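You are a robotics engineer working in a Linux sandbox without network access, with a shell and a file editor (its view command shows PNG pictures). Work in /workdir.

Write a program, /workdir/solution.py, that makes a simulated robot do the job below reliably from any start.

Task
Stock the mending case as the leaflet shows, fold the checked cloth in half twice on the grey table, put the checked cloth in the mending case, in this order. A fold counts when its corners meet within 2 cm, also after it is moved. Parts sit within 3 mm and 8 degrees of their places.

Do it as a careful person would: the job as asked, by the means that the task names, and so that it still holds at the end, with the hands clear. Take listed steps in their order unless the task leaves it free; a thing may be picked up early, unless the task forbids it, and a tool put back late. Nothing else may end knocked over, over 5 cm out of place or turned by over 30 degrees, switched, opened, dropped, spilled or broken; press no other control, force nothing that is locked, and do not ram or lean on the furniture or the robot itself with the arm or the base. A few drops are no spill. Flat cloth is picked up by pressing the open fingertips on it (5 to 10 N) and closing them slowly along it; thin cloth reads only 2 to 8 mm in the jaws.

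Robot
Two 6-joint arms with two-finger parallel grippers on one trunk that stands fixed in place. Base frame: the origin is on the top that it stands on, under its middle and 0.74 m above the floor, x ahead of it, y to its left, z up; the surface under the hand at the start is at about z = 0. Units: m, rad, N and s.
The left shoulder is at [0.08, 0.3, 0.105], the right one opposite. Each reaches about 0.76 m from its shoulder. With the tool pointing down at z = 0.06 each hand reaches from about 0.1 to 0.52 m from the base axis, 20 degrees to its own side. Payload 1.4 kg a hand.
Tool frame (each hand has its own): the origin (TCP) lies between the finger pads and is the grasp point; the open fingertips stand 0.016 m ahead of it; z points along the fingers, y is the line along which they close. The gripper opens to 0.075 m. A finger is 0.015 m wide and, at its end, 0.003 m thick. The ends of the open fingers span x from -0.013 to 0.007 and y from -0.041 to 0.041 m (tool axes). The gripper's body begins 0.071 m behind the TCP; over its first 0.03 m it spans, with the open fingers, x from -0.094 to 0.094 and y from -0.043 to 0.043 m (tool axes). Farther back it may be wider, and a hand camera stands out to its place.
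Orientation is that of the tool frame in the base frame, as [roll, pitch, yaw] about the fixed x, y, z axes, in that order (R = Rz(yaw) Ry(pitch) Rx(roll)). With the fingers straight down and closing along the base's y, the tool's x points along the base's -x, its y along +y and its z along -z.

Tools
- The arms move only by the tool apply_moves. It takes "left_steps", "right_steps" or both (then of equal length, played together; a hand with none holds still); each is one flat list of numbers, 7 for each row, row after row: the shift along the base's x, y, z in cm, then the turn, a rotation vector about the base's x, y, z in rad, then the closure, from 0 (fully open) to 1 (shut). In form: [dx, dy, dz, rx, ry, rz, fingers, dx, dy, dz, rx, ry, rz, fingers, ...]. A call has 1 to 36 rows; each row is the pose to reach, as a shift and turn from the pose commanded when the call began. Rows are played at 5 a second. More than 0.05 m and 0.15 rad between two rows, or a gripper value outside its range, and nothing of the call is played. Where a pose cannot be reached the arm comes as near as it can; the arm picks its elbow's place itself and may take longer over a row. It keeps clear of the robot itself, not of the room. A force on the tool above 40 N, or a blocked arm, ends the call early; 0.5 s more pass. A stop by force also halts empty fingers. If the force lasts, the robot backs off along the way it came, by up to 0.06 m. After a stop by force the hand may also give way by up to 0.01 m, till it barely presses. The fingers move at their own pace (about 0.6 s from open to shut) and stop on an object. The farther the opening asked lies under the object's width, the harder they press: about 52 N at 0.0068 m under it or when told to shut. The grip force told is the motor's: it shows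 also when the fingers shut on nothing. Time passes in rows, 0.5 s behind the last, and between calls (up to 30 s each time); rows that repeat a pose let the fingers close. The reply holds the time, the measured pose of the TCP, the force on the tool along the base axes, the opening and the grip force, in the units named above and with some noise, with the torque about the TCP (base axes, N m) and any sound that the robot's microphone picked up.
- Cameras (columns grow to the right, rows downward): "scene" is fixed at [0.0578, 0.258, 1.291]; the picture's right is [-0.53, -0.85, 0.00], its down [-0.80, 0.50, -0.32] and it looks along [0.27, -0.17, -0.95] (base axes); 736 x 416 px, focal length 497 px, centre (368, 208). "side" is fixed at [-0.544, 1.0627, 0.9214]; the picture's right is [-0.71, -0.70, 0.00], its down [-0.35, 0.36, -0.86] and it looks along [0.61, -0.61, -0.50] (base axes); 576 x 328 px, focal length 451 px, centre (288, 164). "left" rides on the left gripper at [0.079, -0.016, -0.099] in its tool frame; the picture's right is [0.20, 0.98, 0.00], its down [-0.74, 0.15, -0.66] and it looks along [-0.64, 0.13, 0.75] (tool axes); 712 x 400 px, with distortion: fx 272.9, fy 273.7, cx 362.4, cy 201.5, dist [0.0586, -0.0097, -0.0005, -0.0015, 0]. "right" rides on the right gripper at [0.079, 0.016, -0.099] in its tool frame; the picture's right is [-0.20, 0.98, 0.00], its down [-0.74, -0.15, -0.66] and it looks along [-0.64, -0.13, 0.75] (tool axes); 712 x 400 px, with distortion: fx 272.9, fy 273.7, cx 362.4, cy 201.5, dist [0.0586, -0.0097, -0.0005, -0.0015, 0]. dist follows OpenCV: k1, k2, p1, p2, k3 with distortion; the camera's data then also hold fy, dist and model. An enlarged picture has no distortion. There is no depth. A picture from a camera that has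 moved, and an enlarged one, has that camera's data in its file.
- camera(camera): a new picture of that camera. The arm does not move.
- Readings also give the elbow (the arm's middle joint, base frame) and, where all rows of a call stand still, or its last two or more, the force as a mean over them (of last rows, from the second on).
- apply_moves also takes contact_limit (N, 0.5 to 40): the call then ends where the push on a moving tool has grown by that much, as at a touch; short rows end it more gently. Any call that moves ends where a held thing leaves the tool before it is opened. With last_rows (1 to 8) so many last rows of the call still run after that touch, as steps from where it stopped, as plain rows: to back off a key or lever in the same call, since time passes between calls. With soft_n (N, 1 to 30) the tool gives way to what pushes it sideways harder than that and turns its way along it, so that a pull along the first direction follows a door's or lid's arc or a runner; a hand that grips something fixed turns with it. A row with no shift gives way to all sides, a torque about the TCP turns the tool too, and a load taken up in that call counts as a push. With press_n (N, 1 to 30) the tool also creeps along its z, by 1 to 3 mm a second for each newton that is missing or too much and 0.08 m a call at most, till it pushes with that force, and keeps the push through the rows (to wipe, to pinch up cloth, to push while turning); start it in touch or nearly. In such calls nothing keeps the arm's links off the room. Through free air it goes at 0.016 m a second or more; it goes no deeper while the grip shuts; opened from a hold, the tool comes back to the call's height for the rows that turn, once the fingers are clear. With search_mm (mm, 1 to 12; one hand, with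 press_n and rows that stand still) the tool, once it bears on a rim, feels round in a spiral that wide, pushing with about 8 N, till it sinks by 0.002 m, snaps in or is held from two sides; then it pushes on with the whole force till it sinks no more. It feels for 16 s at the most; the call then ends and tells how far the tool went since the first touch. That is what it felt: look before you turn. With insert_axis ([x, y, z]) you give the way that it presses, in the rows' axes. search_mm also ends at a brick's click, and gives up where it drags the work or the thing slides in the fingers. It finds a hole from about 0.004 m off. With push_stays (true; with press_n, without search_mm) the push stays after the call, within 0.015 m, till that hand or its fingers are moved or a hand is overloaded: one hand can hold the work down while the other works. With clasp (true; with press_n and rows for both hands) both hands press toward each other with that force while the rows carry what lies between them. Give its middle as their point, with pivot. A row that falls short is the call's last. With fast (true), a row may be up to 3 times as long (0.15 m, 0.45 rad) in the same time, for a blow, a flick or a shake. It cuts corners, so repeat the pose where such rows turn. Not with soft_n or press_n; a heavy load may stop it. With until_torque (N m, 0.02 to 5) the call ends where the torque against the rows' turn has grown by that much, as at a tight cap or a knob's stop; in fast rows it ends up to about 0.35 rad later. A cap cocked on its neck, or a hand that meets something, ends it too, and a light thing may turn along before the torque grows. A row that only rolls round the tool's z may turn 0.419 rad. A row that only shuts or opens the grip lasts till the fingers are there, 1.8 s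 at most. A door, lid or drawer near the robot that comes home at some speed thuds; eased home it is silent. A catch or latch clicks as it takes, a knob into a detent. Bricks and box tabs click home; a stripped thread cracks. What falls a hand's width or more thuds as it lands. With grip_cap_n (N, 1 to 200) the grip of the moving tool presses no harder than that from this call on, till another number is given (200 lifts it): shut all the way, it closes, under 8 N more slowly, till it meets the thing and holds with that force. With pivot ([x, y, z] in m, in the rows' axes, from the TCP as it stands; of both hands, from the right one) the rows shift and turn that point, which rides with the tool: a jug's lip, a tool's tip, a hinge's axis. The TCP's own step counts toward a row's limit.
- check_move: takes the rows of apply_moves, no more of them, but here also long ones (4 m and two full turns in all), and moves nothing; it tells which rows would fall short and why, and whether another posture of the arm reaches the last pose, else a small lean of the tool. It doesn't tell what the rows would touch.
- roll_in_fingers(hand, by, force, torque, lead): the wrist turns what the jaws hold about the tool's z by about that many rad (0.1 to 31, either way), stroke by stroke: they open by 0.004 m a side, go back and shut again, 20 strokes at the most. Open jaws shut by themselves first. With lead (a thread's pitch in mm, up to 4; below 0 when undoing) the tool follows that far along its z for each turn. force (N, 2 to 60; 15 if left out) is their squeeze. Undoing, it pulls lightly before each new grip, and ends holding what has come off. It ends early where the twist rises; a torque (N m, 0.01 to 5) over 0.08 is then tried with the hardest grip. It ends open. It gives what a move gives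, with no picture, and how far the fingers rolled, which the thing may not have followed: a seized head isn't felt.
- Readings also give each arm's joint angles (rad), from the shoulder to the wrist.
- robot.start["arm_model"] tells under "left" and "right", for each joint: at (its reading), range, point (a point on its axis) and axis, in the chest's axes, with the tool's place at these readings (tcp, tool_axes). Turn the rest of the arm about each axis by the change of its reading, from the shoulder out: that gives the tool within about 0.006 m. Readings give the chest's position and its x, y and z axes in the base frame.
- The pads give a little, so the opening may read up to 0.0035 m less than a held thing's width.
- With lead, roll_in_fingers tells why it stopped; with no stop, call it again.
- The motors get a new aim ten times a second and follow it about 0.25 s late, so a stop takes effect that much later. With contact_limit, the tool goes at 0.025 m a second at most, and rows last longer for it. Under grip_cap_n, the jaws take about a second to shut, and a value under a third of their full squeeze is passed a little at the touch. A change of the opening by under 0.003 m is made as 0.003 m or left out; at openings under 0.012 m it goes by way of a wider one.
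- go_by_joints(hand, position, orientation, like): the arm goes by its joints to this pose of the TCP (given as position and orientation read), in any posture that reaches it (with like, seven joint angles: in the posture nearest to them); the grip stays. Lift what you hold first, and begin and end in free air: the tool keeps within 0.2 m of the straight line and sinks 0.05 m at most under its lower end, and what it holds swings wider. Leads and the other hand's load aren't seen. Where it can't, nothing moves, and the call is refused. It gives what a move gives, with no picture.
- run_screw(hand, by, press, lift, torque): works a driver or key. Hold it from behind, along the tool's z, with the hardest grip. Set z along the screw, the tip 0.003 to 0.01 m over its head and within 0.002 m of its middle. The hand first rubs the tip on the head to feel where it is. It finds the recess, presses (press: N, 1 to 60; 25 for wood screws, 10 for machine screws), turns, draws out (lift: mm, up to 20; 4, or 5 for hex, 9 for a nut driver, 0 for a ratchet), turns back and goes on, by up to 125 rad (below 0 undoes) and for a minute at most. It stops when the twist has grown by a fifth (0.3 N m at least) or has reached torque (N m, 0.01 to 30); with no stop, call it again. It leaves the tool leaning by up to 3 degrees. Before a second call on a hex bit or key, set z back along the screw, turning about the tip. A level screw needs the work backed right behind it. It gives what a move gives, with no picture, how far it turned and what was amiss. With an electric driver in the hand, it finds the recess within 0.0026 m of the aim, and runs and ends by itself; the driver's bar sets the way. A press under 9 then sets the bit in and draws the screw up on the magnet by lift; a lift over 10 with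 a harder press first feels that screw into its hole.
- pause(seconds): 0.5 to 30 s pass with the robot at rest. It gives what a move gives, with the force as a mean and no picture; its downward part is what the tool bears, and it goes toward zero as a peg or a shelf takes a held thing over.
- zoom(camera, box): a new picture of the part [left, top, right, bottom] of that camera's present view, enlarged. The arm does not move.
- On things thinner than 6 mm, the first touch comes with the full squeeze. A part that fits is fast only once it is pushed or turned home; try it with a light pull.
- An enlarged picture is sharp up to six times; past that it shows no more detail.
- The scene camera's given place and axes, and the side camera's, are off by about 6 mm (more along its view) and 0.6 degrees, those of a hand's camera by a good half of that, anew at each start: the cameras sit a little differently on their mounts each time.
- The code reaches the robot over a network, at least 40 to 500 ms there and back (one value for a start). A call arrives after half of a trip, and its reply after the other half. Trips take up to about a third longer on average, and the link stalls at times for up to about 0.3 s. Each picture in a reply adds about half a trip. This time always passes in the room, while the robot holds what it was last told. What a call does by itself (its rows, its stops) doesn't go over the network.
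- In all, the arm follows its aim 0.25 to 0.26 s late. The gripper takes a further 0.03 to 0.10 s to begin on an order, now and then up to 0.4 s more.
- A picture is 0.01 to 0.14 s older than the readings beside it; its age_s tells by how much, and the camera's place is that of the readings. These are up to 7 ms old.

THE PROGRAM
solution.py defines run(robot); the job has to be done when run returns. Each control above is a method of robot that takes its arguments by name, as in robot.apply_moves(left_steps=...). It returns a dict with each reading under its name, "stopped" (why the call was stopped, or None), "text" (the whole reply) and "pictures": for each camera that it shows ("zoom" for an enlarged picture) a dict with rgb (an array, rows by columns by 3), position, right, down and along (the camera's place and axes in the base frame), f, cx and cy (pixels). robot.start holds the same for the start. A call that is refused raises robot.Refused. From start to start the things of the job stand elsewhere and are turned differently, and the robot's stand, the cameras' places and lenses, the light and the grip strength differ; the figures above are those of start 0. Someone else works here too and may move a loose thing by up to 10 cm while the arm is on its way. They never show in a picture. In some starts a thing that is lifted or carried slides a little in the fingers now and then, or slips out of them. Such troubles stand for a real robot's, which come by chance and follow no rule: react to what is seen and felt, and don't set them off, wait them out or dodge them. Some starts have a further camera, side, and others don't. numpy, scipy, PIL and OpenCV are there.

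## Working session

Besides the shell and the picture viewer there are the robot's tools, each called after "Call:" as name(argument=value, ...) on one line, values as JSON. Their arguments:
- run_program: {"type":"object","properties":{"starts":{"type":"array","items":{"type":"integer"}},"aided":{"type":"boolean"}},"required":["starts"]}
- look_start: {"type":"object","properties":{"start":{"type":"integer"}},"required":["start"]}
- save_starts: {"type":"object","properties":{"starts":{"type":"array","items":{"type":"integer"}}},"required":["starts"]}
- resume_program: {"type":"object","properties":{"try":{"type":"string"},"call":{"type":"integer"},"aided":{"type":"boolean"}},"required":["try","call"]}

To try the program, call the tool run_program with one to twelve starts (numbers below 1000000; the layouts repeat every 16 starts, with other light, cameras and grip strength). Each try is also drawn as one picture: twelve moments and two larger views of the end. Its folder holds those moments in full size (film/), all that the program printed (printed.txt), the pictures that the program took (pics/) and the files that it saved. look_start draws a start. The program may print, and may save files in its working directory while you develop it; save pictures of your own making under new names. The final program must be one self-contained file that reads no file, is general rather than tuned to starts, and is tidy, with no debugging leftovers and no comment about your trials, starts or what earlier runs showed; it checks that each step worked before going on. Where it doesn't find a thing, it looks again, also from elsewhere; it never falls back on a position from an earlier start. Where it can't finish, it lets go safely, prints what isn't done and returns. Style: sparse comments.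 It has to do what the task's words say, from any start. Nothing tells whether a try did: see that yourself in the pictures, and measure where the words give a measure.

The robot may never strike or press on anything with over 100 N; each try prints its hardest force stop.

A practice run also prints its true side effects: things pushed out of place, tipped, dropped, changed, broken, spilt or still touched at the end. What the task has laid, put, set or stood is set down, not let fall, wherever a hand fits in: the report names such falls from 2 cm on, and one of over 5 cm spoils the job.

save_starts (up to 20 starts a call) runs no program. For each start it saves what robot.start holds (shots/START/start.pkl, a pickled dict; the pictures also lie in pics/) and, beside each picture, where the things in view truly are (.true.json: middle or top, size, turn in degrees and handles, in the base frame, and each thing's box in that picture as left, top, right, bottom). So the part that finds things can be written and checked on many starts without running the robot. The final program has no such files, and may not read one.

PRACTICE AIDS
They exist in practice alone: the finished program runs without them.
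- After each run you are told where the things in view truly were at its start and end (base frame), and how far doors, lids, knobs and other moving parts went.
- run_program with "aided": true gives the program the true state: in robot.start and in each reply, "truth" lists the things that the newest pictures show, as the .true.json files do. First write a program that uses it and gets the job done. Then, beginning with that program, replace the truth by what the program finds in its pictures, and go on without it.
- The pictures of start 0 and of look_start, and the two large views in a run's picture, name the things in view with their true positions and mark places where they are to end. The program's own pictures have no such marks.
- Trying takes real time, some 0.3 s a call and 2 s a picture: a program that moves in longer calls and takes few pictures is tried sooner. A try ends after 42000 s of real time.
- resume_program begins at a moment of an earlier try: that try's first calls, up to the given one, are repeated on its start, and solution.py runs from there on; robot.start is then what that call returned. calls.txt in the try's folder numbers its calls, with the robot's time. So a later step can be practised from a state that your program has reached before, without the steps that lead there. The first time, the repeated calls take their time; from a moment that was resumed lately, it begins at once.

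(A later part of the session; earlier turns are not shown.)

View /workdir/v/a.png

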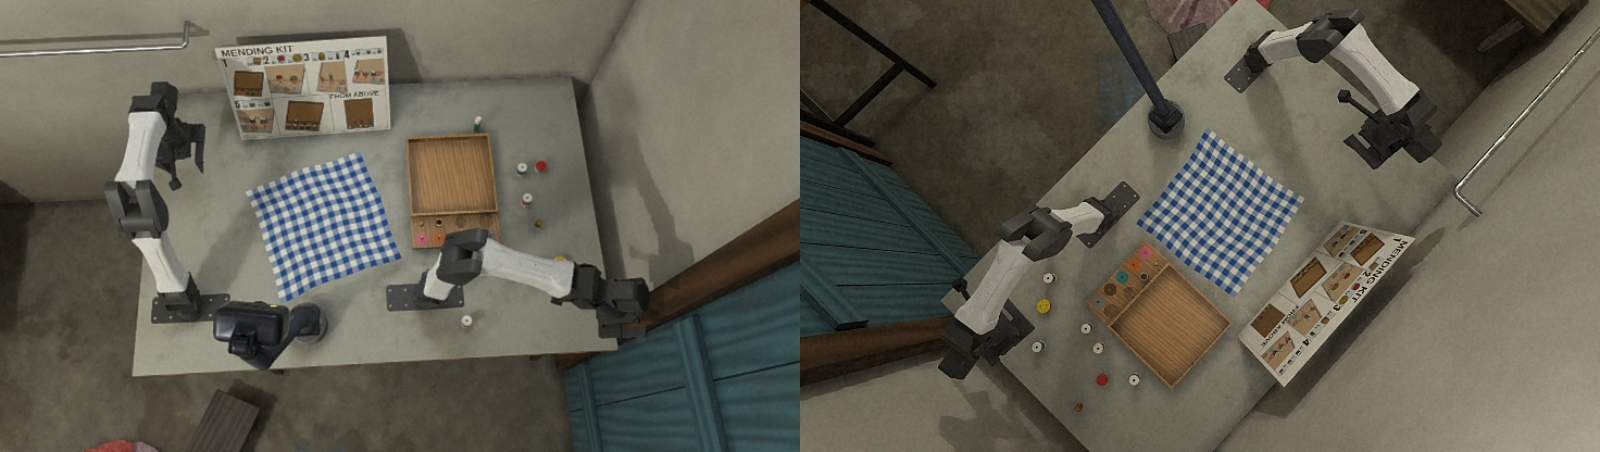

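Call:
save_starts(starts=[400,401,402,403,404,405,406,407,408,409,410,411,412,413,414,415,416,417,322,324])

```text
shots/400: start.pkl, pics/000_scene.true.json, pics/000_right.true.json, pics/000_left.true.json, pics/000_side.true.json
shots/401: start.pkl, pics/000_scene.true.json, pics/000_right.true.json, pics/000_left.true.json, pics/000_side.true.json
shots/402: start.pkl, pics/000_scene.true.json, pics/000_right.true.json, pics/000_left.true.json, pics/000_side.true.json
shots/403: start.pkl, pics/000_scene.true.json, pics/000_right.true.json, pics/000_left.true.json, pics/000_side.true.json
shots/404: start.pkl, pics/000_scene.true.json, pics/000_right.true.json, pics/000_left.true.json, pics/000_side.true.json
shots/405: start.pkl, pics/000_scene.true.json, pics/000_right.true.json, pics/000_left.true.json, pics/000_side.true.json
shots/406: start.pkl, pics/000_scene.true.json, pics/000_right.true.json, pics/000_left.true.json, pics/000_side.true.json
shots/407: start.pkl, pics/000_scene.true.json, pics/000_right.true.json, pics/000_left.true.json, pics/000_side.true.json
shots/408: start.pkl, pics/000_scene.true.json, pics/000_right.true.json, pics/000_left.true.json, pics/000_side.true.json
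shots/409: start.pkl, pics/000_scene.true.json, pics/000_right.true.json, pics/000_left.true.json, pics/000_side.true.json
shots/410: start.pkl, pics/000_scene.true.json, pics/000_right.true.json, pics/000_left.true.json, pics/000_side.true.json
shots/411: start.pkl, pics/000_scene.true.json, pics/000_right.true.json, pics/000_left.true.json, pics/000_side.true.json
shots/412: start.pkl, pics/000_scene.true.json, pics/000_right.true.json, pics/000_left.true.json, pics/000_side.true.json
shots/413: start.pkl, pics/000_scene.true.json, pics/000_right.true.json, pics/000_left.true.json, pics/000_side.true.json
shots/414: start.pkl, pics/000_scene.true.json, pics/000_right.true.json, pics/000_left.true.json, pics/000_side.true.json
shots/415: start.pkl, pics/000_scene.true.json, pics/000_right.true.json, pics/000_left.true.json, pics/000_side.true.json
shots/416: start.pkl, pics/000_scene.true.json, pics/000_right.true.json, pics/000_left.true.json, pics/000_side.true.json
shots/417: start.pkl, pics/000_scene.true.json, pics/000_right.true.json, pics/000_left.true.json, pics/000_side.true.json
shots/322: start.pkl, pics/000_scene.true.json, pics/000_right.true.json, pics/000_left.true.json, pics/000_side.true.json
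shots/324: start.pkl, pics/000_scene.true.json, pics/000_right.true.json, pics/000_left.true.json, pics/000_side.true.json
```

```bash
cd /workdir && ls shots | wc -l; python3 -c "
import cv2,numpy as np,glob
F=sorted(glob.glob('runs/165_start322/pics/*zoom.png'))
I=[cv2.resize(cv2.imread(f)[60:340,280:640],(540,420)) for f in F[2:5]]
cv2.imwrite('v/a.png',np.hstack(I))"; sed -n 1,186p src/2_vision.py
```

```text
70


# ---------------------------------------------------------------- pictures

TABLE_TINT = np.array([-.015, -.07])
# log(R/G) and log(B/G) in neutral light, their tolerances, and brightness against the table
COLOURS = {
    'wood': (.26, -.43, .13, .2, .3, 2.5),
    'pink disc': (.6, .16, .2, .16, .3, 2.5),
    'orange disc': (.58, -.7, .16, .28, .3, 2.5),
    'teal disc': (-.65, -.06, .35, .14, .2, 2),
    'brown disc': (.38, -.28, .12, .2, .15, .7),
    'grey disc': (-.02, -.02, .12, .12, .25, 1.3),
    'pink': (.52, .15, .36, .18, .15, 1.8),
    'orange': (.48, -.44, .24, .4, .15, 1.8),
    'teal': (-.52, -.02, .42, .15, .1, 1.5),
    'brown': (.17, -.13, .2, .19, .1, .75),
    'grey': (-.05, 0, .08, .09, .2, .85),
    'red': (1.15, -.15, .6, .28, .1, 2),
    'yellow': (.13, -1.25, .09, .75, .3, 2.5),
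    'gold': (.23, -1.15, .13, .6, .15, 1.6),
    'green': (-.62, -.48, .4, .28, .1, 1.5),
    'white': (0, -.06, .13, .17, .9, 5),
    'clear': (0, -.05, .15, .15, .55, 5),
}


def blur(image, sigma):
    return cv2.GaussianBlur(image, (0, 0), sigma)


def lookup(image, pixels):
    spots = pixels.reshape(-1, 2).astype(np.float32)
    padded = np.vstack([spots, np.zeros((1024 - len(spots) % 1024, 2), np.float32)])
    values = cv2.remap(image, padded.reshape(-1, 1024, 2), None, cv2.INTER_LINEAR,
                       borderMode=cv2.BORDER_REPLICATE)
    return values.reshape(len(padded), -1)[:len(spots)].reshape(pixels.shape[:-1] + image.shape[2:])


def tint(rgb):
    return np.log((rgb[..., ::2] + 3) / (rgb[..., 1:2] + 3))


def grey_of(rgb):
    """The colour of the unsaturated surroundings in a picture."""
    pixels = rgb[::4, ::4].reshape(-1, 3).astype(np.float32)
    dull = pixels[(norm(tint(pixels) - TABLE_TINT) < .27) & (pixels.mean(1) > .8 * pixels.mean())]
    return np.median(dull if len(dull) > 200 else pixels, 0)


class View:
    """A picture without distortion, and where it was taken from."""

    def __init__(self, rgb, focal, centre, frame, cast, screens=()):
        self.rgb, self.focal, self.centre = rgb.astype(np.float32), focal, np.array(centre)
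        self.frame, self.cast, self.screens = frame, cast, screens
        self.size = np.array(rgb.shape[1::-1])
        self.soft = blur(self.rgb, .8)
        self.level = grey_of(self.rgb).mean()
        self.maps, self.hidden_below = {}, -np.inf
        hidden = np.zeros(rgb.shape[:2], np.uint8)
        for corners in screens:
            hull = cv2.convexHull(self.project(corners, np.eye(4)).round().astype(np.int32))
            cv2.fillConvexPoly(hidden, hull, 1)
        self.free = 1 - cv2.dilate(hidden, np.ones((5, 5))).astype(np.float32)
        self.free[:3] = self.free[-3:] = self.free[:, :3] = self.free[:, -3:] = 0

    @property
    def eye(self):
        return place(self.frame)

    def project(self, points, frame=None):
        frame = self.frame if frame is None else frame
        local = (points - place(frame)) @ frame[:3, :3]
        return self.centre - .5 + self.focal * local[..., :2] / np.maximum(local[..., 2:], .005)

    def ground(self, pixels, height):
        slopes = (pixels + .5 - self.centre) / self.focal
        rays = slopes @ self.frame[:3, :2].T + self.frame[:3, 2]
        return self.eye + rays * (height - self.eye[2]) / np.minimum(rays[..., 2:], -1e-3)

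    def shows(self, pixels):
        return lookup(self.free, pixels) > .5

    def scale(self, points):
        """Pixels per metre."""
        return self.focal / np.maximum((points - self.eye) @ self.frame[:3, 2], .03)

    def reduced(self, factor):
        if factor > .8:
            return self
        rgb = cv2.resize(self.rgb, None, fx=factor, fy=factor, interpolation=cv2.INTER_AREA)
        return View(rgb, self.focal * factor, self.centre * factor, self.frame, self.cast, self.screens)

    @cached_property
    def tints(self):
        return np.moveaxis(tint(self.soft) - self.cast, 2, 0).astype(np.float32)

    @cached_property
    def blueness(self):
        red, blue = self.tints
        return np.clip((blue - red - .06) / .1, 0, 1) * (blue > .03) * (self.soft.mean(2) > .15 * self.level)

    def colour(self, name):
        if name not in self.maps:
            red, blue, red_room, blue_room, dark, bright = COLOURS[name]
            light = np.log(self.soft.mean(2) / self.level + .01)
            off = (((self.tints[0] - red) / red_room) ** 2 + ((self.tints[1] - blue) / blue_room) ** 2
                   + ((light - np.clip(light, np.log(dark), np.log(bright))) / .25) ** 2)
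            self.maps[name] = (1 / (1 + off ** 3)).astype(np.float32)
        return self.maps[name]

    @cached_property
    def grain(self):
        """Direction of the colour edges as a doubled angle, fading out where they are weak."""
        light = np.log(self.soft + 15)
        dx, dy = (cv2.Sobel(light, -1, *order) / 8 for order in ((1, 0), (0, 1)))
        sums = blur(np.dstack([(dx * dx - dy * dy).sum(2), 2 * (dx * dy).sum(2), (dx * dx + dy * dy).sum(2)]), .7)
        return sums[..., :2] / (sums[..., 2:] + .03 ** 2)

    def edges(self, points, tangents, reach, steps=None):
        """The edge nearest to each outline point: which were found, where, and their normals.

        steps holds the expected change of colour across each edge, zero where it is unknown.
        """
        pixels = self.project(points)
        along = unit(self.project(points + 1e-4 * tangents) - pixels)
        across = along[:, ::-1] * [-1, 1]
        reach = np.clip(reach * self.scale(points), 2, 24)[:, None]
        offsets = span(reach.max() + 2, .5)
        spots = pixels[:, None] + across[:, None] * offsets[:, None]
        colours = sum(lookup(self.soft, spots + along[:, None] * k) for k in (-1.5, 0, 1.5)) / 3
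        slopes, offsets = colours[:, 2:] - colours[:, :-2], offsets[1:-1]
        power = norm(slopes)
        if steps is not None:
            power = np.where(norm(steps)[:, None] > 0, (slopes * unit(steps)[:, None]).sum(2), power)
        before, peak, after = power[:, :-2], power[:, 1:-1], power[:, 2:]
        offsets = offsets[1:-1]
        merit = (np.minimum(peak, .12 * self.level) * (peak >= before) * (peak >= after)
                 * np.maximum(1 - .75 * (offsets / reach) ** 2, 0))
        best = np.arange(len(points)), merit.argmax(1)
        before, peak, after = before[best], peak[best], after[best]
        offset = offsets[best[1]] + .25 * (before - after) / np.minimum(before - 2 * peak + after, -1e-6)
        found = (merit[best] > .018 * self.level) & self.shows(pixels)
        return found, (pixels + across * offset[:, None])[found], across[found]


def ring(centre, radius, count):
    angles = np.arange(count) * 2 * PI / count
    out = np.c_[np.cos(angles), np.sin(angles), 0 * angles]
    return centre + radius * out, np.cross(Z, out)


def stretch(start, end, count):
    points = np.linspace(start, end, count + 2)[1:-1]
    return points, np.tile(unit(np.subtract(end, start)), (count, 1))


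def border(corners, count):
    sides = [stretch(a, b, count) for a, b in zip(corners, np.roll(corners, -1, 0))]
    return np.vstack([side[0] for side in sides]), np.vstack([side[1] for side in sides])


def rectangle(low_x, high_x, half_y, height):
    return np.array([[low_x, -half_y, height], [high_x, -half_y, height],
                     [high_x, half_y, height], [low_x, half_y, height]])


def planar(states):
    """Frames on the table from rows of x, y and yaw."""
    return pose(flat(states), rot(np.multiply.outer(states[..., 2], Z)))


def alignment(view, points, tangents):
    """How well the picture's edges run along an outline, point by point."""
    pixels = view.project(points)
    along = unit(view.project(points + 1e-4 * tangents) - pixels)
    grain = lookup(view.grain, pixels)
    agreement = (grain[..., 0] * (along[..., 1] ** 2 - along[..., 0] ** 2)
                 - grain[..., 1] * 2 * along[..., 0] * along[..., 1])
    return agreement, view.shows(pixels)


# ---------------------------------------------------------------- the case

# The case's frame lies on the table under the middle peg, with x towards the tray.
```

View /workdir/v/a.png

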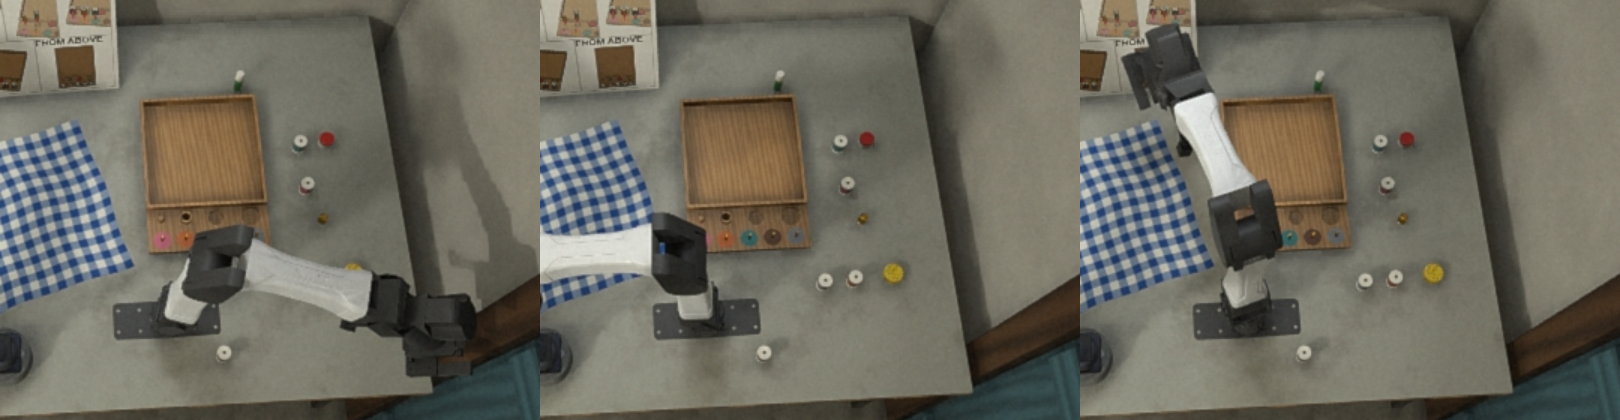

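Call:
save_starts(starts=[418,419,420,421,422,423,424,425,426,427,428,429,430,431,432,433,434,435,436,437])

```text
shots/418: start.pkl, pics/000_scene.true.json, pics/000_right.true.json, pics/000_left.true.json, pics/000_side.true.json
shots/419: start.pkl, pics/000_scene.true.json, pics/000_right.true.json, pics/000_left.true.json, pics/000_side.true.json
shots/420: start.pkl, pics/000_scene.true.json, pics/000_right.true.json, pics/000_left.true.json, pics/000_side.true.json
shots/421: start.pkl, pics/000_scene.true.json, pics/000_right.true.json, pics/000_left.true.json, pics/000_side.true.json
shots/422: start.pkl, pics/000_scene.true.json, pics/000_right.true.json, pics/000_left.true.json, pics/000_side.true.json
shots/423: start.pkl, pics/000_scene.true.json, pics/000_right.true.json, pics/000_left.true.json, pics/000_side.true.json
shots/424: start.pkl, pics/000_scene.true.json, pics/000_right.true.json, pics/000_left.true.json, pics/000_side.true.json
shots/425: start.pkl, pics/000_scene.true.json, pics/000_right.true.json, pics/000_left.true.json, pics/000_side.true.json
shots/426: start.pkl, pics/000_scene.true.json, pics/000_right.true.json, pics/000_left.true.json, pics/000_side.true.json
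shots/427: start.pkl, pics/000_scene.true.json, pics/000_right.true.json, pics/000_left.true.json, pics/000_side.true.json
shots/428: start.pkl, pics/000_scene.true.json, pics/000_right.true.json, pics/000_left.true.json, pics/000_side.true.json
shots/429: start.pkl, pics/000_scene.true.json, pics/000_right.true.json, pics/000_left.true.json, pics/000_side.true.json
shots/430: start.pkl, pics/000_scene.true.json, pics/000_right.true.json, pics/000_left.true.json, pics/000_side.true.json
shots/431: start.pkl, pics/000_scene.true.json, pics/000_right.true.json, pics/000_left.true.json, pics/000_side.true.json
shots/432: start.pkl, pics/000_scene.true.json, pics/000_right.true.json, pics/000_left.true.json, pics/000_side.true.json
shots/433: start.pkl, pics/000_scene.true.json, pics/000_right.true.json, pics/000_left.true.json, pics/000_side.true.json
shots/434: start.pkl, pics/000_scene.true.json, pics/000_right.true.json, pics/000_left.true.json, pics/000_side.true.json
shots/435: start.pkl, pics/000_scene.true.json, pics/000_right.true.json, pics/000_left.true.json, pics/000_side.true.json
shots/436: start.pkl, pics/000_scene.true.json, pics/000_right.true.json, pics/000_left.true.json, pics/000_side.true.json
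shots/437: start.pkl, pics/000_scene.true.json, pics/000_right.true.json, pics/000_left.true.json, pics/000_side.true.json
```

Call:
save_starts(starts=[438,439,440,441,442,443,444,445,446,447,448,449,450,451,452,453,454,455,456,457])

```text
shots/438: start.pkl, pics/000_scene.true.json, pics/000_right.true.json, pics/000_left.true.json, pics/000_side.true.json
shots/439: start.pkl, pics/000_scene.true.json, pics/000_right.true.json, pics/000_left.true.json, pics/000_side.true.json
shots/440: start.pkl, pics/000_scene.true.json, pics/000_right.true.json, pics/000_left.true.json, pics/000_side.true.json
shots/441: start.pkl, pics/000_scene.true.json, pics/000_right.true.json, pics/000_left.true.json, pics/000_side.true.json
shots/442: start.pkl, pics/000_scene.true.json, pics/000_right.true.json, pics/000_left.true.json, pics/000_side.true.json
shots/443: start.pkl, pics/000_scene.true.json, pics/000_right.true.json, pics/000_left.true.json, pics/000_side.true.json
shots/444: start.pkl, pics/000_scene.true.json, pics/000_right.true.json, pics/000_left.true.json, pics/000_side.true.json
shots/445: start.pkl, pics/000_scene.true.json, pics/000_right.true.json, pics/000_left.true.json, pics/000_side.true.json
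shots/446: start.pkl, pics/000_scene.true.json, pics/000_right.true.json, pics/000_left.true.json, pics/000_side.true.json
shots/447: start.pkl, pics/000_scene.true.json, pics/000_right.true.json, pics/000_left.true.json, pics/000_side.true.json
shots/448: start.pkl, pics/000_scene.true.json, pics/000_right.true.json, pics/000_left.true.json, pics/000_side.true.json
shots/449: start.pkl, pics/000_scene.true.json, pics/000_right.true.json, pics/000_left.true.json, pics/000_side.true.json
shots/450: start.pkl, pics/000_scene.true.json, pics/000_right.true.json, pics/000_left.true.json, pics/000_side.true.json
shots/451: start.pkl, pics/000_scene.true.json, pics/000_right.true.json, pics/000_left.true.json, pics/000_side.true.json
shots/452: start.pkl, pics/000_scene.true.json, pics/000_right.true.json, pics/000_left.true.json, pics/000_side.true.json
shots/453: start.pkl, pics/000_scene.true.json, pics/000_right.true.json, pics/000_left.true.json, pics/000_side.true.json
shots/454: start.pkl, pics/000_scene.true.json, pics/000_right.true.json, pics/000_left.true.json, pics/000_side.true.json
shots/455: start.pkl, pics/000_scene.true.json, pics/000_right.true.json, pics/000_left.true.json, pics/000_side.true.json
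shots/456: start.pkl, pics/000_scene.true.json, pics/000_right.true.json, pics/000_left.true.json, pics/000_side.true.json
shots/457: start.pkl, pics/000_scene.true.json, pics/000_right.true.json, pics/000_left.true.json, pics/000_side.true.json
```

Call:
save_starts(starts=[458,459,460,461,462,463,464,465,466,467,468,469,470,471,472,473,474,475,476,477])

```text
shots/458: start.pkl, pics/000_scene.true.json, pics/000_right.true.json, pics/000_left.true.json, pics/000_side.true.json
shots/459: start.pkl, pics/000_scene.true.json, pics/000_right.true.json, pics/000_left.true.json, pics/000_side.true.json
shots/460: start.pkl, pics/000_scene.true.json, pics/000_right.true.json, pics/000_left.true.json, pics/000_side.true.json
shots/461: start.pkl, pics/000_scene.true.json, pics/000_right.true.json, pics/000_left.true.json, pics/000_side.true.json
shots/462: start.pkl, pics/000_scene.true.json, pics/000_right.true.json, pics/000_left.true.json, pics/000_side.true.json
shots/463: start.pkl, pics/000_scene.true.json, pics/000_right.true.json, pics/000_left.true.json, pics/000_side.true.json
shots/464: start.pkl, pics/000_scene.true.json, pics/000_right.true.json, pics/000_left.true.json, pics/000_side.true.json
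shots/465: start.pkl, pics/000_scene.true.json, pics/000_right.true.json, pics/000_left.true.json, pics/000_side.true.json
shots/466: start.pkl, pics/000_scene.true.json, pics/000_right.true.json, pics/000_left.true.json, pics/000_side.true.json
shots/467: start.pkl, pics/000_scene.true.json, pics/000_right.true.json, pics/000_left.true.json, pics/000_side.true.json
shots/468: start.pkl, pics/000_scene.true.json, pics/000_right.true.json, pics/000_left.true.json, pics/000_side.true.json
shots/469: start.pkl, pics/000_scene.true.json, pics/000_right.true.json, pics/000_left.true.json, pics/000_side.true.json
shots/470: start.pkl, pics/000_scene.true.json, pics/000_right.true.json, pics/000_left.true.json, pics/000_side.true.json
shots/471: start.pkl, pics/000_scene.true.json, pics/000_right.true.json, pics/000_left.true.json, pics/000_side.true.json
shots/472: start.pkl, pics/000_scene.true.json, pics/000_right.true.json, pics/000_left.true.json, pics/000_side.true.json
shots/473: start.pkl, pics/000_scene.true.json, pics/000_right.true.json, pics/000_left.true.json, pics/000_side.true.json
shots/474: start.pkl, pics/000_scene.true.json, pics/000_right.true.json, pics/000_left.true.json, pics/000_side.true.json
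shots/475: start.pkl, pics/000_scene.true.json, pics/000_right.true.json, pics/000_left.true.json, pics/000_side.true.json
shots/476: start.pkl, pics/000_scene.true.json, pics/000_right.true.json, pics/000_left.true.json, pics/000_side.true.json
shots/477: start.pkl, pics/000_scene.true.json, pics/000_right.true.json, pics/000_left.true.json, pics/000_side.true.json
```

Call:
save_starts(starts=[478,479,480,481,482,483,484,485,486,487,488,489,490,491,492,493,494,495,496,497])

```text
shots/478: start.pkl, pics/000_scene.true.json, pics/000_right.true.json, pics/000_left.true.json, pics/000_side.true.json
shots/479: start.pkl, pics/000_scene.true.json, pics/000_right.true.json, pics/000_left.true.json, pics/000_side.true.json
shots/480: start.pkl, pics/000_scene.true.json, pics/000_right.true.json, pics/000_left.true.json, pics/000_side.true.json
shots/481: start.pkl, pics/000_scene.true.json, pics/000_right.true.json, pics/000_left.true.json, pics/000_side.true.json
shots/482: start.pkl, pics/000_scene.true.json, pics/000_right.true.json, pics/000_left.true.json, pics/000_side.true.json
shots/483: start.pkl, pics/000_scene.true.json, pics/000_right.true.json, pics/000_left.true.json, pics/000_side.true.json
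shots/484: start.pkl, pics/000_scene.true.json, pics/000_right.true.json, pics/000_left.true.json, pics/000_side.true.json
shots/485: start.pkl, pics/000_scene.true.json, pics/000_right.true.json, pics/000_left.true.json, pics/000_side.true.json
shots/486: start.pkl, pics/000_scene.true.json, pics/000_right.true.json, pics/000_left.true.json, pics/000_side.true.json
shots/487: start.pkl, pics/000_scene.true.json, pics/000_right.true.json, pics/000_left.true.json, pics/000_side.true.json
shots/488: start.pkl, pics/000_scene.true.json, pics/000_right.true.json, pics/000_left.true.json, pics/000_side.true.json
shots/489: start.pkl, pics/000_scene.true.json, pics/000_right.true.json, pics/000_left.true.json, pics/000_side.true.json
shots/490: start.pkl, pics/000_scene.true.json, pics/000_right.true.json, pics/000_left.true.json, pics/000_side.true.json
shots/491: start.pkl, pics/000_scene.true.json, pics/000_right.true.json, pics/000_left.true.json, pics/000_side.true.json
shots/492: start.pkl, pics/000_scene.true.json, pics/000_right.true.json, pics/000_left.true.json, pics/000_side.true.json
shots/493: start.pkl, pics/000_scene.true.json, pics/000_right.true.json, pics/000_left.true.json, pics/000_side.true.json
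shots/494: start.pkl, pics/000_scene.true.json, pics/000_right.true.json, pics/000_left.true.json, pics/000_side.true.json
shots/495: start.pkl, pics/000_scene.true.json, pics/000_right.true.json, pics/000_left.true.json, pics/000_side.true.json
shots/496: start.pkl, pics/000_scene.true.json, pics/000_right.true.json, pics/000_left.true.json, pics/000_side.true.json
shots/497: start.pkl, pics/000_scene.true.json, pics/000_right.true.json, pics/000_left.true.json, pics/000_side.true.json
```

```bash
cd /workdir; sed -n '/^class Camera/,/^class Rig/p' src/5_robot.py | grep -v '#D$' | sed '/def travel/,/def steps/d'
```

```text
class Camera:
    def __init__(self, rig, name):
        self.rig, self.name = rig, name
        picture = rig.call('camera', camera=name)['pictures'][name]
        self.frame, self.size = picture_frame(picture), np.array(picture['rgb'].shape[1::-1])
        self.focal, self.centre = picture['f'], np.array([picture['cx'], picture['cy']])
        self.cast = tint(grey_of(picture['rgb'])) - TABLE_TINT

    def pixels(self, local):
        return self.centre + self.focal * local[..., :2] / np.maximum(local[..., 2:], .005)

    def take(self, frame, screens, points=None):
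        """A view of the points, or of all that the camera sees, and the frame given with it."""
        middle = half = self.size / 2
        if points is not None:
            pixels = np.clip(self.pixels(apply(inverse(frame), points)), 0, self.size)
            half = half * max((np.ptp(pixels, axis=0) / self.size).max(), 1 / 6)
            middle = np.clip((pixels.min(0) + pixels.max(0)) / 2, half, self.size - half)
        box = np.r_[middle - half, middle + half].round().astype(int).tolist()
        picture = self.rig.call('zoom', camera=self.name, box=box)['pictures']['zoom']
        view = View(picture['rgb'], picture['f'], (picture['cx'], picture['cy']), frame, self.cast, screens)
        return view, picture_frame(picture)


class Arm:
    """One arm. Poses are true ones; only aim, the commanded pose, is in the motors' terms."""

    def __init__(self, rig, side):
        self.rig, self.room, self.side, self.root = rig, rig.room, side, ROOTS[side]
        self.camera = Camera(rig, side)
        self.take_reading()
        self.aim = self.read_pose
        self.mount = self.given_mount = inverse(self.aim) @ self.camera.frame
        self.offsets = np.zeros(6)
        self.opening = OPEN
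        self.held, self.halted = None, False
        self.mirror = np.array([1, 1 if side == 'right' else -1, 1, 1])

    def read(self, key):
        return np.array(self.rig.reading[f'{self.side}_{key}'], float)

    def take_reading(self):
        self.read_pose = pose(self.read('position'), Rotation.from_euler('xyz', self.read('orientation')).as_matrix())

    def read_joints(self):
        return backward(ROOTS[self.side], self.read_pose)

    def true_joints(self, read_pose):
        joints = backward(ROOTS[self.side], read_pose) + self.offsets
        return joints + sag(joints)

    @property
    def joints(self):
        return self.true_joints(self.read_pose)

    @property
    def tool(self):
        return forward(self.root, self.joints)

    @property
    def goal(self):
        return forward(self.root, self.true_joints(self.aim))

    @property
    def gap(self):
        return float(self.read('finger_gap'))

    @property
    def other(self):
        return self.rig.left if self is self.rig.right else self.rig.right

    def outward(self, point):
        return unit(flat(point - place(self.root)))

    def reaches(self, tools, margin=.015):
        return in_range(backward(self.root, tools) - self.offsets, margin)

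    def aim_for(self, tools):
        joints = backward(self.root, np.array(tools))
        return forward(ROOTS[self.side], joints - sag(joints - sag(joints)) - self.offsets)

    def look(self, points=None):
        fingers = [[[x, side * (self.gap / 2 + y), z] for x, z in FINGER for y in (0, finger_thickness(z))]
                   for side in (1, -1)]
        body = grid([-.098, 0], [-.06, .06], [-.064, -.09])
        screens = [apply(inverse(self.mount), corners) for corners in (*fingers, body)]
        view, given = self.camera.take(self.tool @ self.mount, screens, points)
        self.read_pose = given @ inverse(self.given_mount)
        view.frame = self.tool @ self.mount
        return view

    def bulk(self, joints):
        """Centres and radii of a few large balls that hold the whole arm."""
        sets = (*LINK_BALLS, BULK)
        centres = [apply(frame, balls[:, :3]) for frame, balls in zip(links(self.root, joints), sets)]
        return np.concatenate(centres, -2), np.vstack(sets)[:, 3]

    def apart(self, joints, other_joints):
        (mine, radii), (theirs, _) = self.bulk(joints), self.other.bulk(other_joints)
        return (norm(mine[..., None, :] - theirs[..., None, :, :]) - radii - radii[:, None]).min((-1, -2))

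    def clearance(self, tools, gap=None, held=None, without=None, alone=False):
        """The least room round the arm at each tool pose; -1 where it is out of reach."""
        joints = backward(self.root, np.array(tools))
        reached = in_range(joints - self.offsets)
        room = np.full(len(joints), -1.)
        if not reached.any():
            return room
        frames = links(self.root, joints[reached])
        hand = np.vstack([finger_balls(max(self.gap, self.opening) if gap is None else gap),
                          HAND_BALLS * self.mirror])
        if held is not None:
            hand = np.vstack([hand, held.balls()])
        sets = (*LINK_BALLS, hand)
        points = np.concatenate([apply(frame, balls[:, :3]) for frame, balls in zip(frames, sets)], 1)
        around = np.minimum(self.room.distance(points, without), points[..., 2] + .004) - np.vstack(sets)[:, 3]
        near = [around.min(1), self_clearance(self.side, joints[reached], hand),
                self_clearance(self.side, joints[reached] - self.offsets, hand) - .002]
        if not alone:
            near.append(self.apart(joints[reached], self.other.joints))
        room[reached] = np.min(near, 0)
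        return room

    def sweep(self, stops):
        """Closely spaced tool poses on a way through the stops along which the joints turn evenly."""
        way = [stops[:1]]
        for start, end in zip(stops, stops[1:]):
            first, last = backward(self.root, np.array([start, end]))
            count = int((abs(last - first) * [.4, .4, .4, .3, .2, .13]).sum() / .012) + 2
            tools = forward(self.root, np.linspace(first, last, count))
            tools[:, 2, 3] = np.maximum(tools[:, 2, 3], np.linspace(start[2, 3], end[2, 3], count))
            way.append(tools[1:])
        return np.concatenate(way)

    def raised(self, tool, height):
        """A reachable pose above the tool, leaning out or drawn in where it has to be."""
        outward = self.outward(place(tool))
        choices = np.array([nudged(tool, np.r_[height * Z - pull * outward, lean * np.cross(outward, Z)])
                            for pull in (0, .02, .05, .1) for lean in (0, .15, .3, .5, .8)])
        return next(iter(choices[self.reaches(choices, .03)]), tool)

    def ways(self, start, end):
        yield [start, end]
        for height in (.05, .07, .09, .11, .13, .16, .2):
            yield [start, *(self.raised(tool, max(height - tool[2, 3], 0)) for tool in (start, end)), end]
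        ends = backward(self.root, np.array([start, end]))
        for spread in np.linspace(.1, .7, 120):
            first, last = forward(self.root, ends + self.rig.random.normal(0, spread, (2, 6)) * [1, 1, 1, 1, .3, 1])
            yield [start, self.raised(first, .04), self.raised(last, .04), end]

        turns = rotvec(aims @ inverse(self.aim))
        for last, turn in zip(turns, turns[1:]):
            if norm(turn - last) > PI:
                turn -= 2 * PI * unit(turn)
        rows = np.c_[100 * (place(aims) - place(self.aim)), turns, np.clip(1 - openings / OPEN, 0, 1)]
        return {f'{self.side}_steps': rows.ravel().tolist()}

    def follow(self, tools, openings=None, **options):
        return self.rig.play({self: (tools, openings)}, **options)

    def glide(self, end, step=.015, **options):
        return self.follow(line(self.goal, end, step) + [end], **options)

    def withdraw(self, distance=.055):
        """Draw the hand back along its fingers, or lift it where that is out of reach."""
        end = backed(self.goal, distance)
        free = self.reaches(end, 0) and self.rig.allows({self: [end]})
        self.glide(end if free else self.raised(self.goal, distance), .01)

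    def quiver(self, tools, strengths):
        """Follow the poses with a small shake of all joints, which cancels their friction."""
        shake = np.outer(strengths * (-1) ** np.arange(len(tools)), QUIVER)
        self.follow([*forward(self.root, backward(self.root, np.array(tools)) + shake), tools[-1], tools[-1]])

    def settle(self, end, step=.015):
        way = line(self.goal, end, step)
        self.quiver(way + [end] * 8, np.r_[np.zeros(len(way)), np.linspace(1.9, .5, 8)])

    def pressing(self, tool, force, push=0 * Z):
        """The pose to command so that the soft joints press the fingertips down with this force, and push them aside."""
        joints = backward(self.root, tool)
        levers = (tip(forward(self.root, joints + 1e-4 * np.eye(6))) - tip(tool)) / 1e-4
        return forward(self.root, joints + levers @ (push - force * Z) / STIFFNESS)

    def leaning(self, tools):
        """The poses, smoothly leant outward about the fingertips where they are out of reach."""
        leans, rows = np.arange(0, 1.2, .03), np.arange(len(tools))
        axes = np.cross(self.outward(tip(np.array(tools))), Z)
        needed = np.array([leans[self.reaches(swung(tool, np.outer(leans, axis)), .04).argmax()]
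                           for tool, axis in zip(tools, axes)])
        needed = (needed - .05 * abs(rows[:, None] - rows)).max(1)
        return [swung(tool, lean * axis) for tool, lean, axis in zip(tools, needed, axes)]

    def set_opening(self, opening, rows=2, **options):
        start = min(self.gap, OPEN) if self.opening < self.gap - .002 else self.opening
        openings = np.r_[np.linspace(start, opening, rows + 1)[1:], opening, opening]
        return self.follow([self.goal] * len(openings), openings, **options)

    def retake_aim(self):
        """Command the present pose anew: pressing and stops leave the commanded one uncertain."""
        self.aim, self.halted = self.read_pose, False
        with suppress(Trouble):
            self.rig.call('go_by_joints', hand=self.side, position=self.read('position').tolist(),
                          orientation=self.read('orientation').tolist(), like=self.read('joint angles').tolist())

    def viewpoints(self, target, distances, count=400, margin=.02):
        """Free tool poses from which the camera has the target in front of the fingers."""
        draw = self.rig.random.uniform
        yaw = heading(self.outward(target)) + draw(-1.9, 1.9, count) * draw(.2, 1, count)
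        tilts = rot(draw(-.4, .4, (count, 3)) * [1, 1, 0])
        matrices = tilts @ hand_down(yaw, draw(-.35, .35, count))
        sight = place(self.mount) + np.outer(draw(*distances, count), self.mount[:3, :3] @ unit(Z - .33 * Y))
        tools = pose(target - (matrices @ sight[..., None])[..., 0], matrices)
        return tools[self.clearance(tools, held=self.held) > margin]

    def sees(self, tools, points):
        """Which points the camera has in view, beside the fingers, at each tool pose."""
        shares = self.camera.pixels(apply(inverse(tools @ self.mount), points)) / self.camera.size
        across, down = abs(shares[..., 0] - .5), shares[..., 1]
        return (across < .45) & (down > .06) & (down < .38 + across)

    def effort(self, tools):
        return abs(backward(self.root, tools) - self.joints) @ [1, 1, .7, .5, .5, .3]

    def gets_to(self, tool):
        try:
            self.travel(tool)
        except Trouble:
            if self.halted:
                if self.held:
                    raise
                self.retake_aim()
            return False
        return True

    def go_to_any(self, tools):
        if not any(map(self.gets_to, tools[:8])):
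            raise Trouble(f'the {self.side} arm cannot get there')

    def stand_aside(self, points):
        """Leave the scene camera's sight of the points, and the room above them."""
        joints = np.array([[swing, *posture, 0, 0] for swing in span(1.8, .15) for posture in
                           ((-.5, .15, -.6), (-.9, .35, -.45), (-.3, -.3, -.7), (.1, .1, -.9))])
        tools = np.concatenate([[self.tool], forward(self.root, joints)])
        tools = tools[self.clearance(tools, held=self.held) > .03]
        eyes = place(self.rig.scene.frame), points.mean(0) + 9 * Z
        hidden = [sum(screened(points, eye, centres, radii + spare).mean() for eye, spare in zip(eyes, (.015, .08)))
                  for centres, radii in map(self.bulk, backward(self.root, tools))]
        tools = tools[np.argsort(np.array(hidden) + .002 * self.effort(tools))]
        if len(tools) and self.effort(tools[0]) > .01:
            self.go_to_any(tools)

    def calibrate(self, sightings):
        """Fit joint offsets, camera mount and root to pairs of joint readings and camera frames."""
        readings, cameras = map(np.array, zip(*sightings))
        doubt = np.r_[[.04] * 6, [.004] * 3, [.006] * 3, .02, .02, .005, .012, .012, 1e-4]

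        def model(unknown):
            return unknown[:6], nudged(self.given_mount, unknown[6:12]), nudged(ROOTS[self.side], unknown[12:])

        def misses(shares):
            offsets, mount, root = model(shares * doubt)
            miss = backward(root, cameras @ inverse(mount)) - readings - offsets - sag(readings + offsets)
            miss = np.nan_to_num(miss / PLAY, nan=50)
            return np.r_[(miss / (1 + (norm(miss)[:, None] / 6) ** 2) ** .4).ravel(), shares]
        fit = least_squares(misses, np.zeros(18))
        self.offsets, self.mount, self.root = model(fit.x * doubt)


def strides(way, step, turn):
    """How many such steps or turns lie between each pose and the next."""
    return np.maximum(norm(np.diff(place(way), axis=0)) / step, norm(rotvec(way[1:] @ inverse(way[:-1]))) / turn)


def paced(way):
    """Rows along closely spaced poses, slow at both ends."""
    gone = np.r_[0, np.cumsum(strides(way, .035, .12) + 1e-9)]
    count = int(gone[-1]) + 4
    speeds = np.minimum(np.minimum(np.arange(count) + 1, count - np.arange(count)), 4)
    marks = np.interp(np.cumsum(speeds) / speeds.sum() * gone[-1], gone, np.arange(len(way)))
    places = np.array([np.interp(marks, np.arange(len(way)), axis) for axis in place(way).T]).T
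    turns = Slerp(np.arange(len(way)), Rotation.from_matrix(way[:, :3, :3]))(marks)
    return [*pose(places, turns.as_matrix()), way[-1]]


class Rig:
```

```bash
cd /workdir && cat >> devlib.py <<'EOF'
def keep(*a): pass
def note_call(*a): pass
def shot_rig(i):
    start=pickle.load(open(f'/workdir/shots/{i}/start.pkl','rb'))
    class R:
        class Refused(Exception): pass
        def camera(s,camera): return dict(pictures=start['pictures'])
        def zoom(s,camera,box): return dict(pictures=dict(zoom=start['pictures'][camera]))
        def check_move(s,**k): return dict(text='')
    r=R(); r.start=start; return Rig(r)
_T={}
def layout(i):
    if i%16 not in _T:
        t=truth(i); g=lambda n,k:np.array([x for x in t if x['name']==n and k in x][0][k])
        lf=[x for x in t if 'leaflet' in x['name']][0]
        _T[i%16]=g('grey table','top'),g('mending case','top')-[.18,0,.005],np.array(lf.get('centre',lf.get('middle')))
    return _T[i%16]
SHOTS=sorted(int(f.split('/')[-1]) for f in glob.glob('/workdir/shots/*'))
EOF
cat > t96.py <<'EOF'
"""t96.py: table, leaflet, case on all saved starts"""
from devlib import *
import devlib; devlib.VERB=0
from multiprocessing import Pool
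def one(i):
    rig=shot_rig(i); v=rig.look(); tab,case,leaf=layout(i); t0=time.time()
    t,m=find_table(v); l,ml=find_leaflet(v)
    seen=v.shows(v.project(case+grid(np.linspace(-.02,.29,12),span(.11,.022),[.01]))).mean()
    c=find_case(v)
    return i,v.eye,norm(place(t)-tab),m,norm((apply(l,[.06,0,0])-leaf)[:2]),ml,seen,None if c is None else norm(apply(c,[.3,0,0])-case-[.3,0,0])+norm(place(c)-case),time.time()-t0
with Pool(2) as p: R=p.map(one,[int(a) for a in sys.argv[1:]] or SHOTS)
for r in R:
    if r[2]>.03 or r[4]>.03 or r[5]<.5 or (r[7] or 0)>.05 or (r[7] is None and r[6]>.7) or sys.argv[1:]: print(r[0],r[1].round(2),'table %.3f %.2f leaf %.3f %.2f case seen %.2f'%r[2:7],r[7])
print(len(R),'table merit',np.percentile([r[3] for r in R],[0,5,50]),'found',sum(r[7] is not None for r in R),'t',np.mean([r[-1] for r in R]))
E=np.array([r[1] for r in R]); print(E.min(0),E.max(0))
EOF
time python3 t96.py
```

```text
15 [0.57 0.89 1.  ] table 0.040 0.25 leaf 0.017 1.08 case seen 0.74 None
21 [-0.08  0.85  0.98] table 0.022 0.33 leaf 0.027 0.93 case seen 0.64 0.05519543325214413
26 [-0.02  0.32  1.27] table 0.026 0.41 leaf 0.022 1.05 case seen 1.00 0.052801515129775635
322 [-0.32 -0.21  1.58] table 0.016 0.55 leaf 0.005 1.17 case seen 0.77 None
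411 [-0.02 -0.18  1.34] table 0.025 0.59 leaf 0.033 1.04 case seen 0.45 0.044944410108487626
417 [-0.01 -0.42  1.26] table 0.013 0.60 leaf 0.025 1.04 case seen 0.90 None
420 [ 0.53 -0.24  1.32] table 0.231 0.40 leaf 0.014 0.90 case seen 1.00 0.055605755097830833
422 [ 0.55 -0.08  1.31] table 0.031 0.62 leaf 0.027 0.89 case seen 0.98 0.04386342439892331
440 [ 0.56 -0.29  1.3 ] table 0.034 0.44 leaf 0.028 0.90 case seen 1.00 0.033526109228481524
446 [ 0.19 -0.44  1.6 ] table 0.020 0.72 leaf 0.033 1.02 case seen 0.73 0.04244217914029662
447 [-0.06 -0.18  1.26] table 0.036 0.57 leaf 0.023 0.99 case seen 0.95 0.04686149805544147
451 [-0.08 -0.42  1.25] table 0.012 0.60 leaf 0.017 1.17 case seen 0.89 None
460 [0.05 0.11 1.33] table 0.030 0.72 leaf 0.039 1.13 case seen 1.00 0.05909314681077556
467 [0.03 0.03 1.29] table 0.032 0.39 leaf 0.022 1.18 case seen 1.00 0.04024922359499525
468 [-0.11 -0.33  1.28] table 0.017 0.51 leaf 0.028 1.13 case seen 0.89 None
474 [-0.01  0.31  1.27] table 0.024 0.43 leaf 0.033 1.05 case seen 1.00 0.05141984052872954
482 [-0.29 -0.19  1.59] table 0.015 0.62 leaf 0.015 1.19 case seen 0.80 None
483 [-0.01  0.15  1.26] table 0.021 0.45 leaf 0.031 1.18 case seen 1.00 0.03541150491456645
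486 [0.03 0.43 1.25] table 0.317 0.34 leaf 0.017 1.05 case seen 1.00 0.03169730408931467
493 [-0.07  0.2   1.29] table 0.032 0.41 leaf 0.025 1.12 case seen 1.00 0.03686937684905138
150 table merit [0.2488 0.357  0.4822] found 142 t 0.8701395114262899
[-0.5627 -0.5977  0.6161] [0.5993 1.1918 1.5955]
real	1m7.314s
user	1m58.220s
sys	0m12.974s
```

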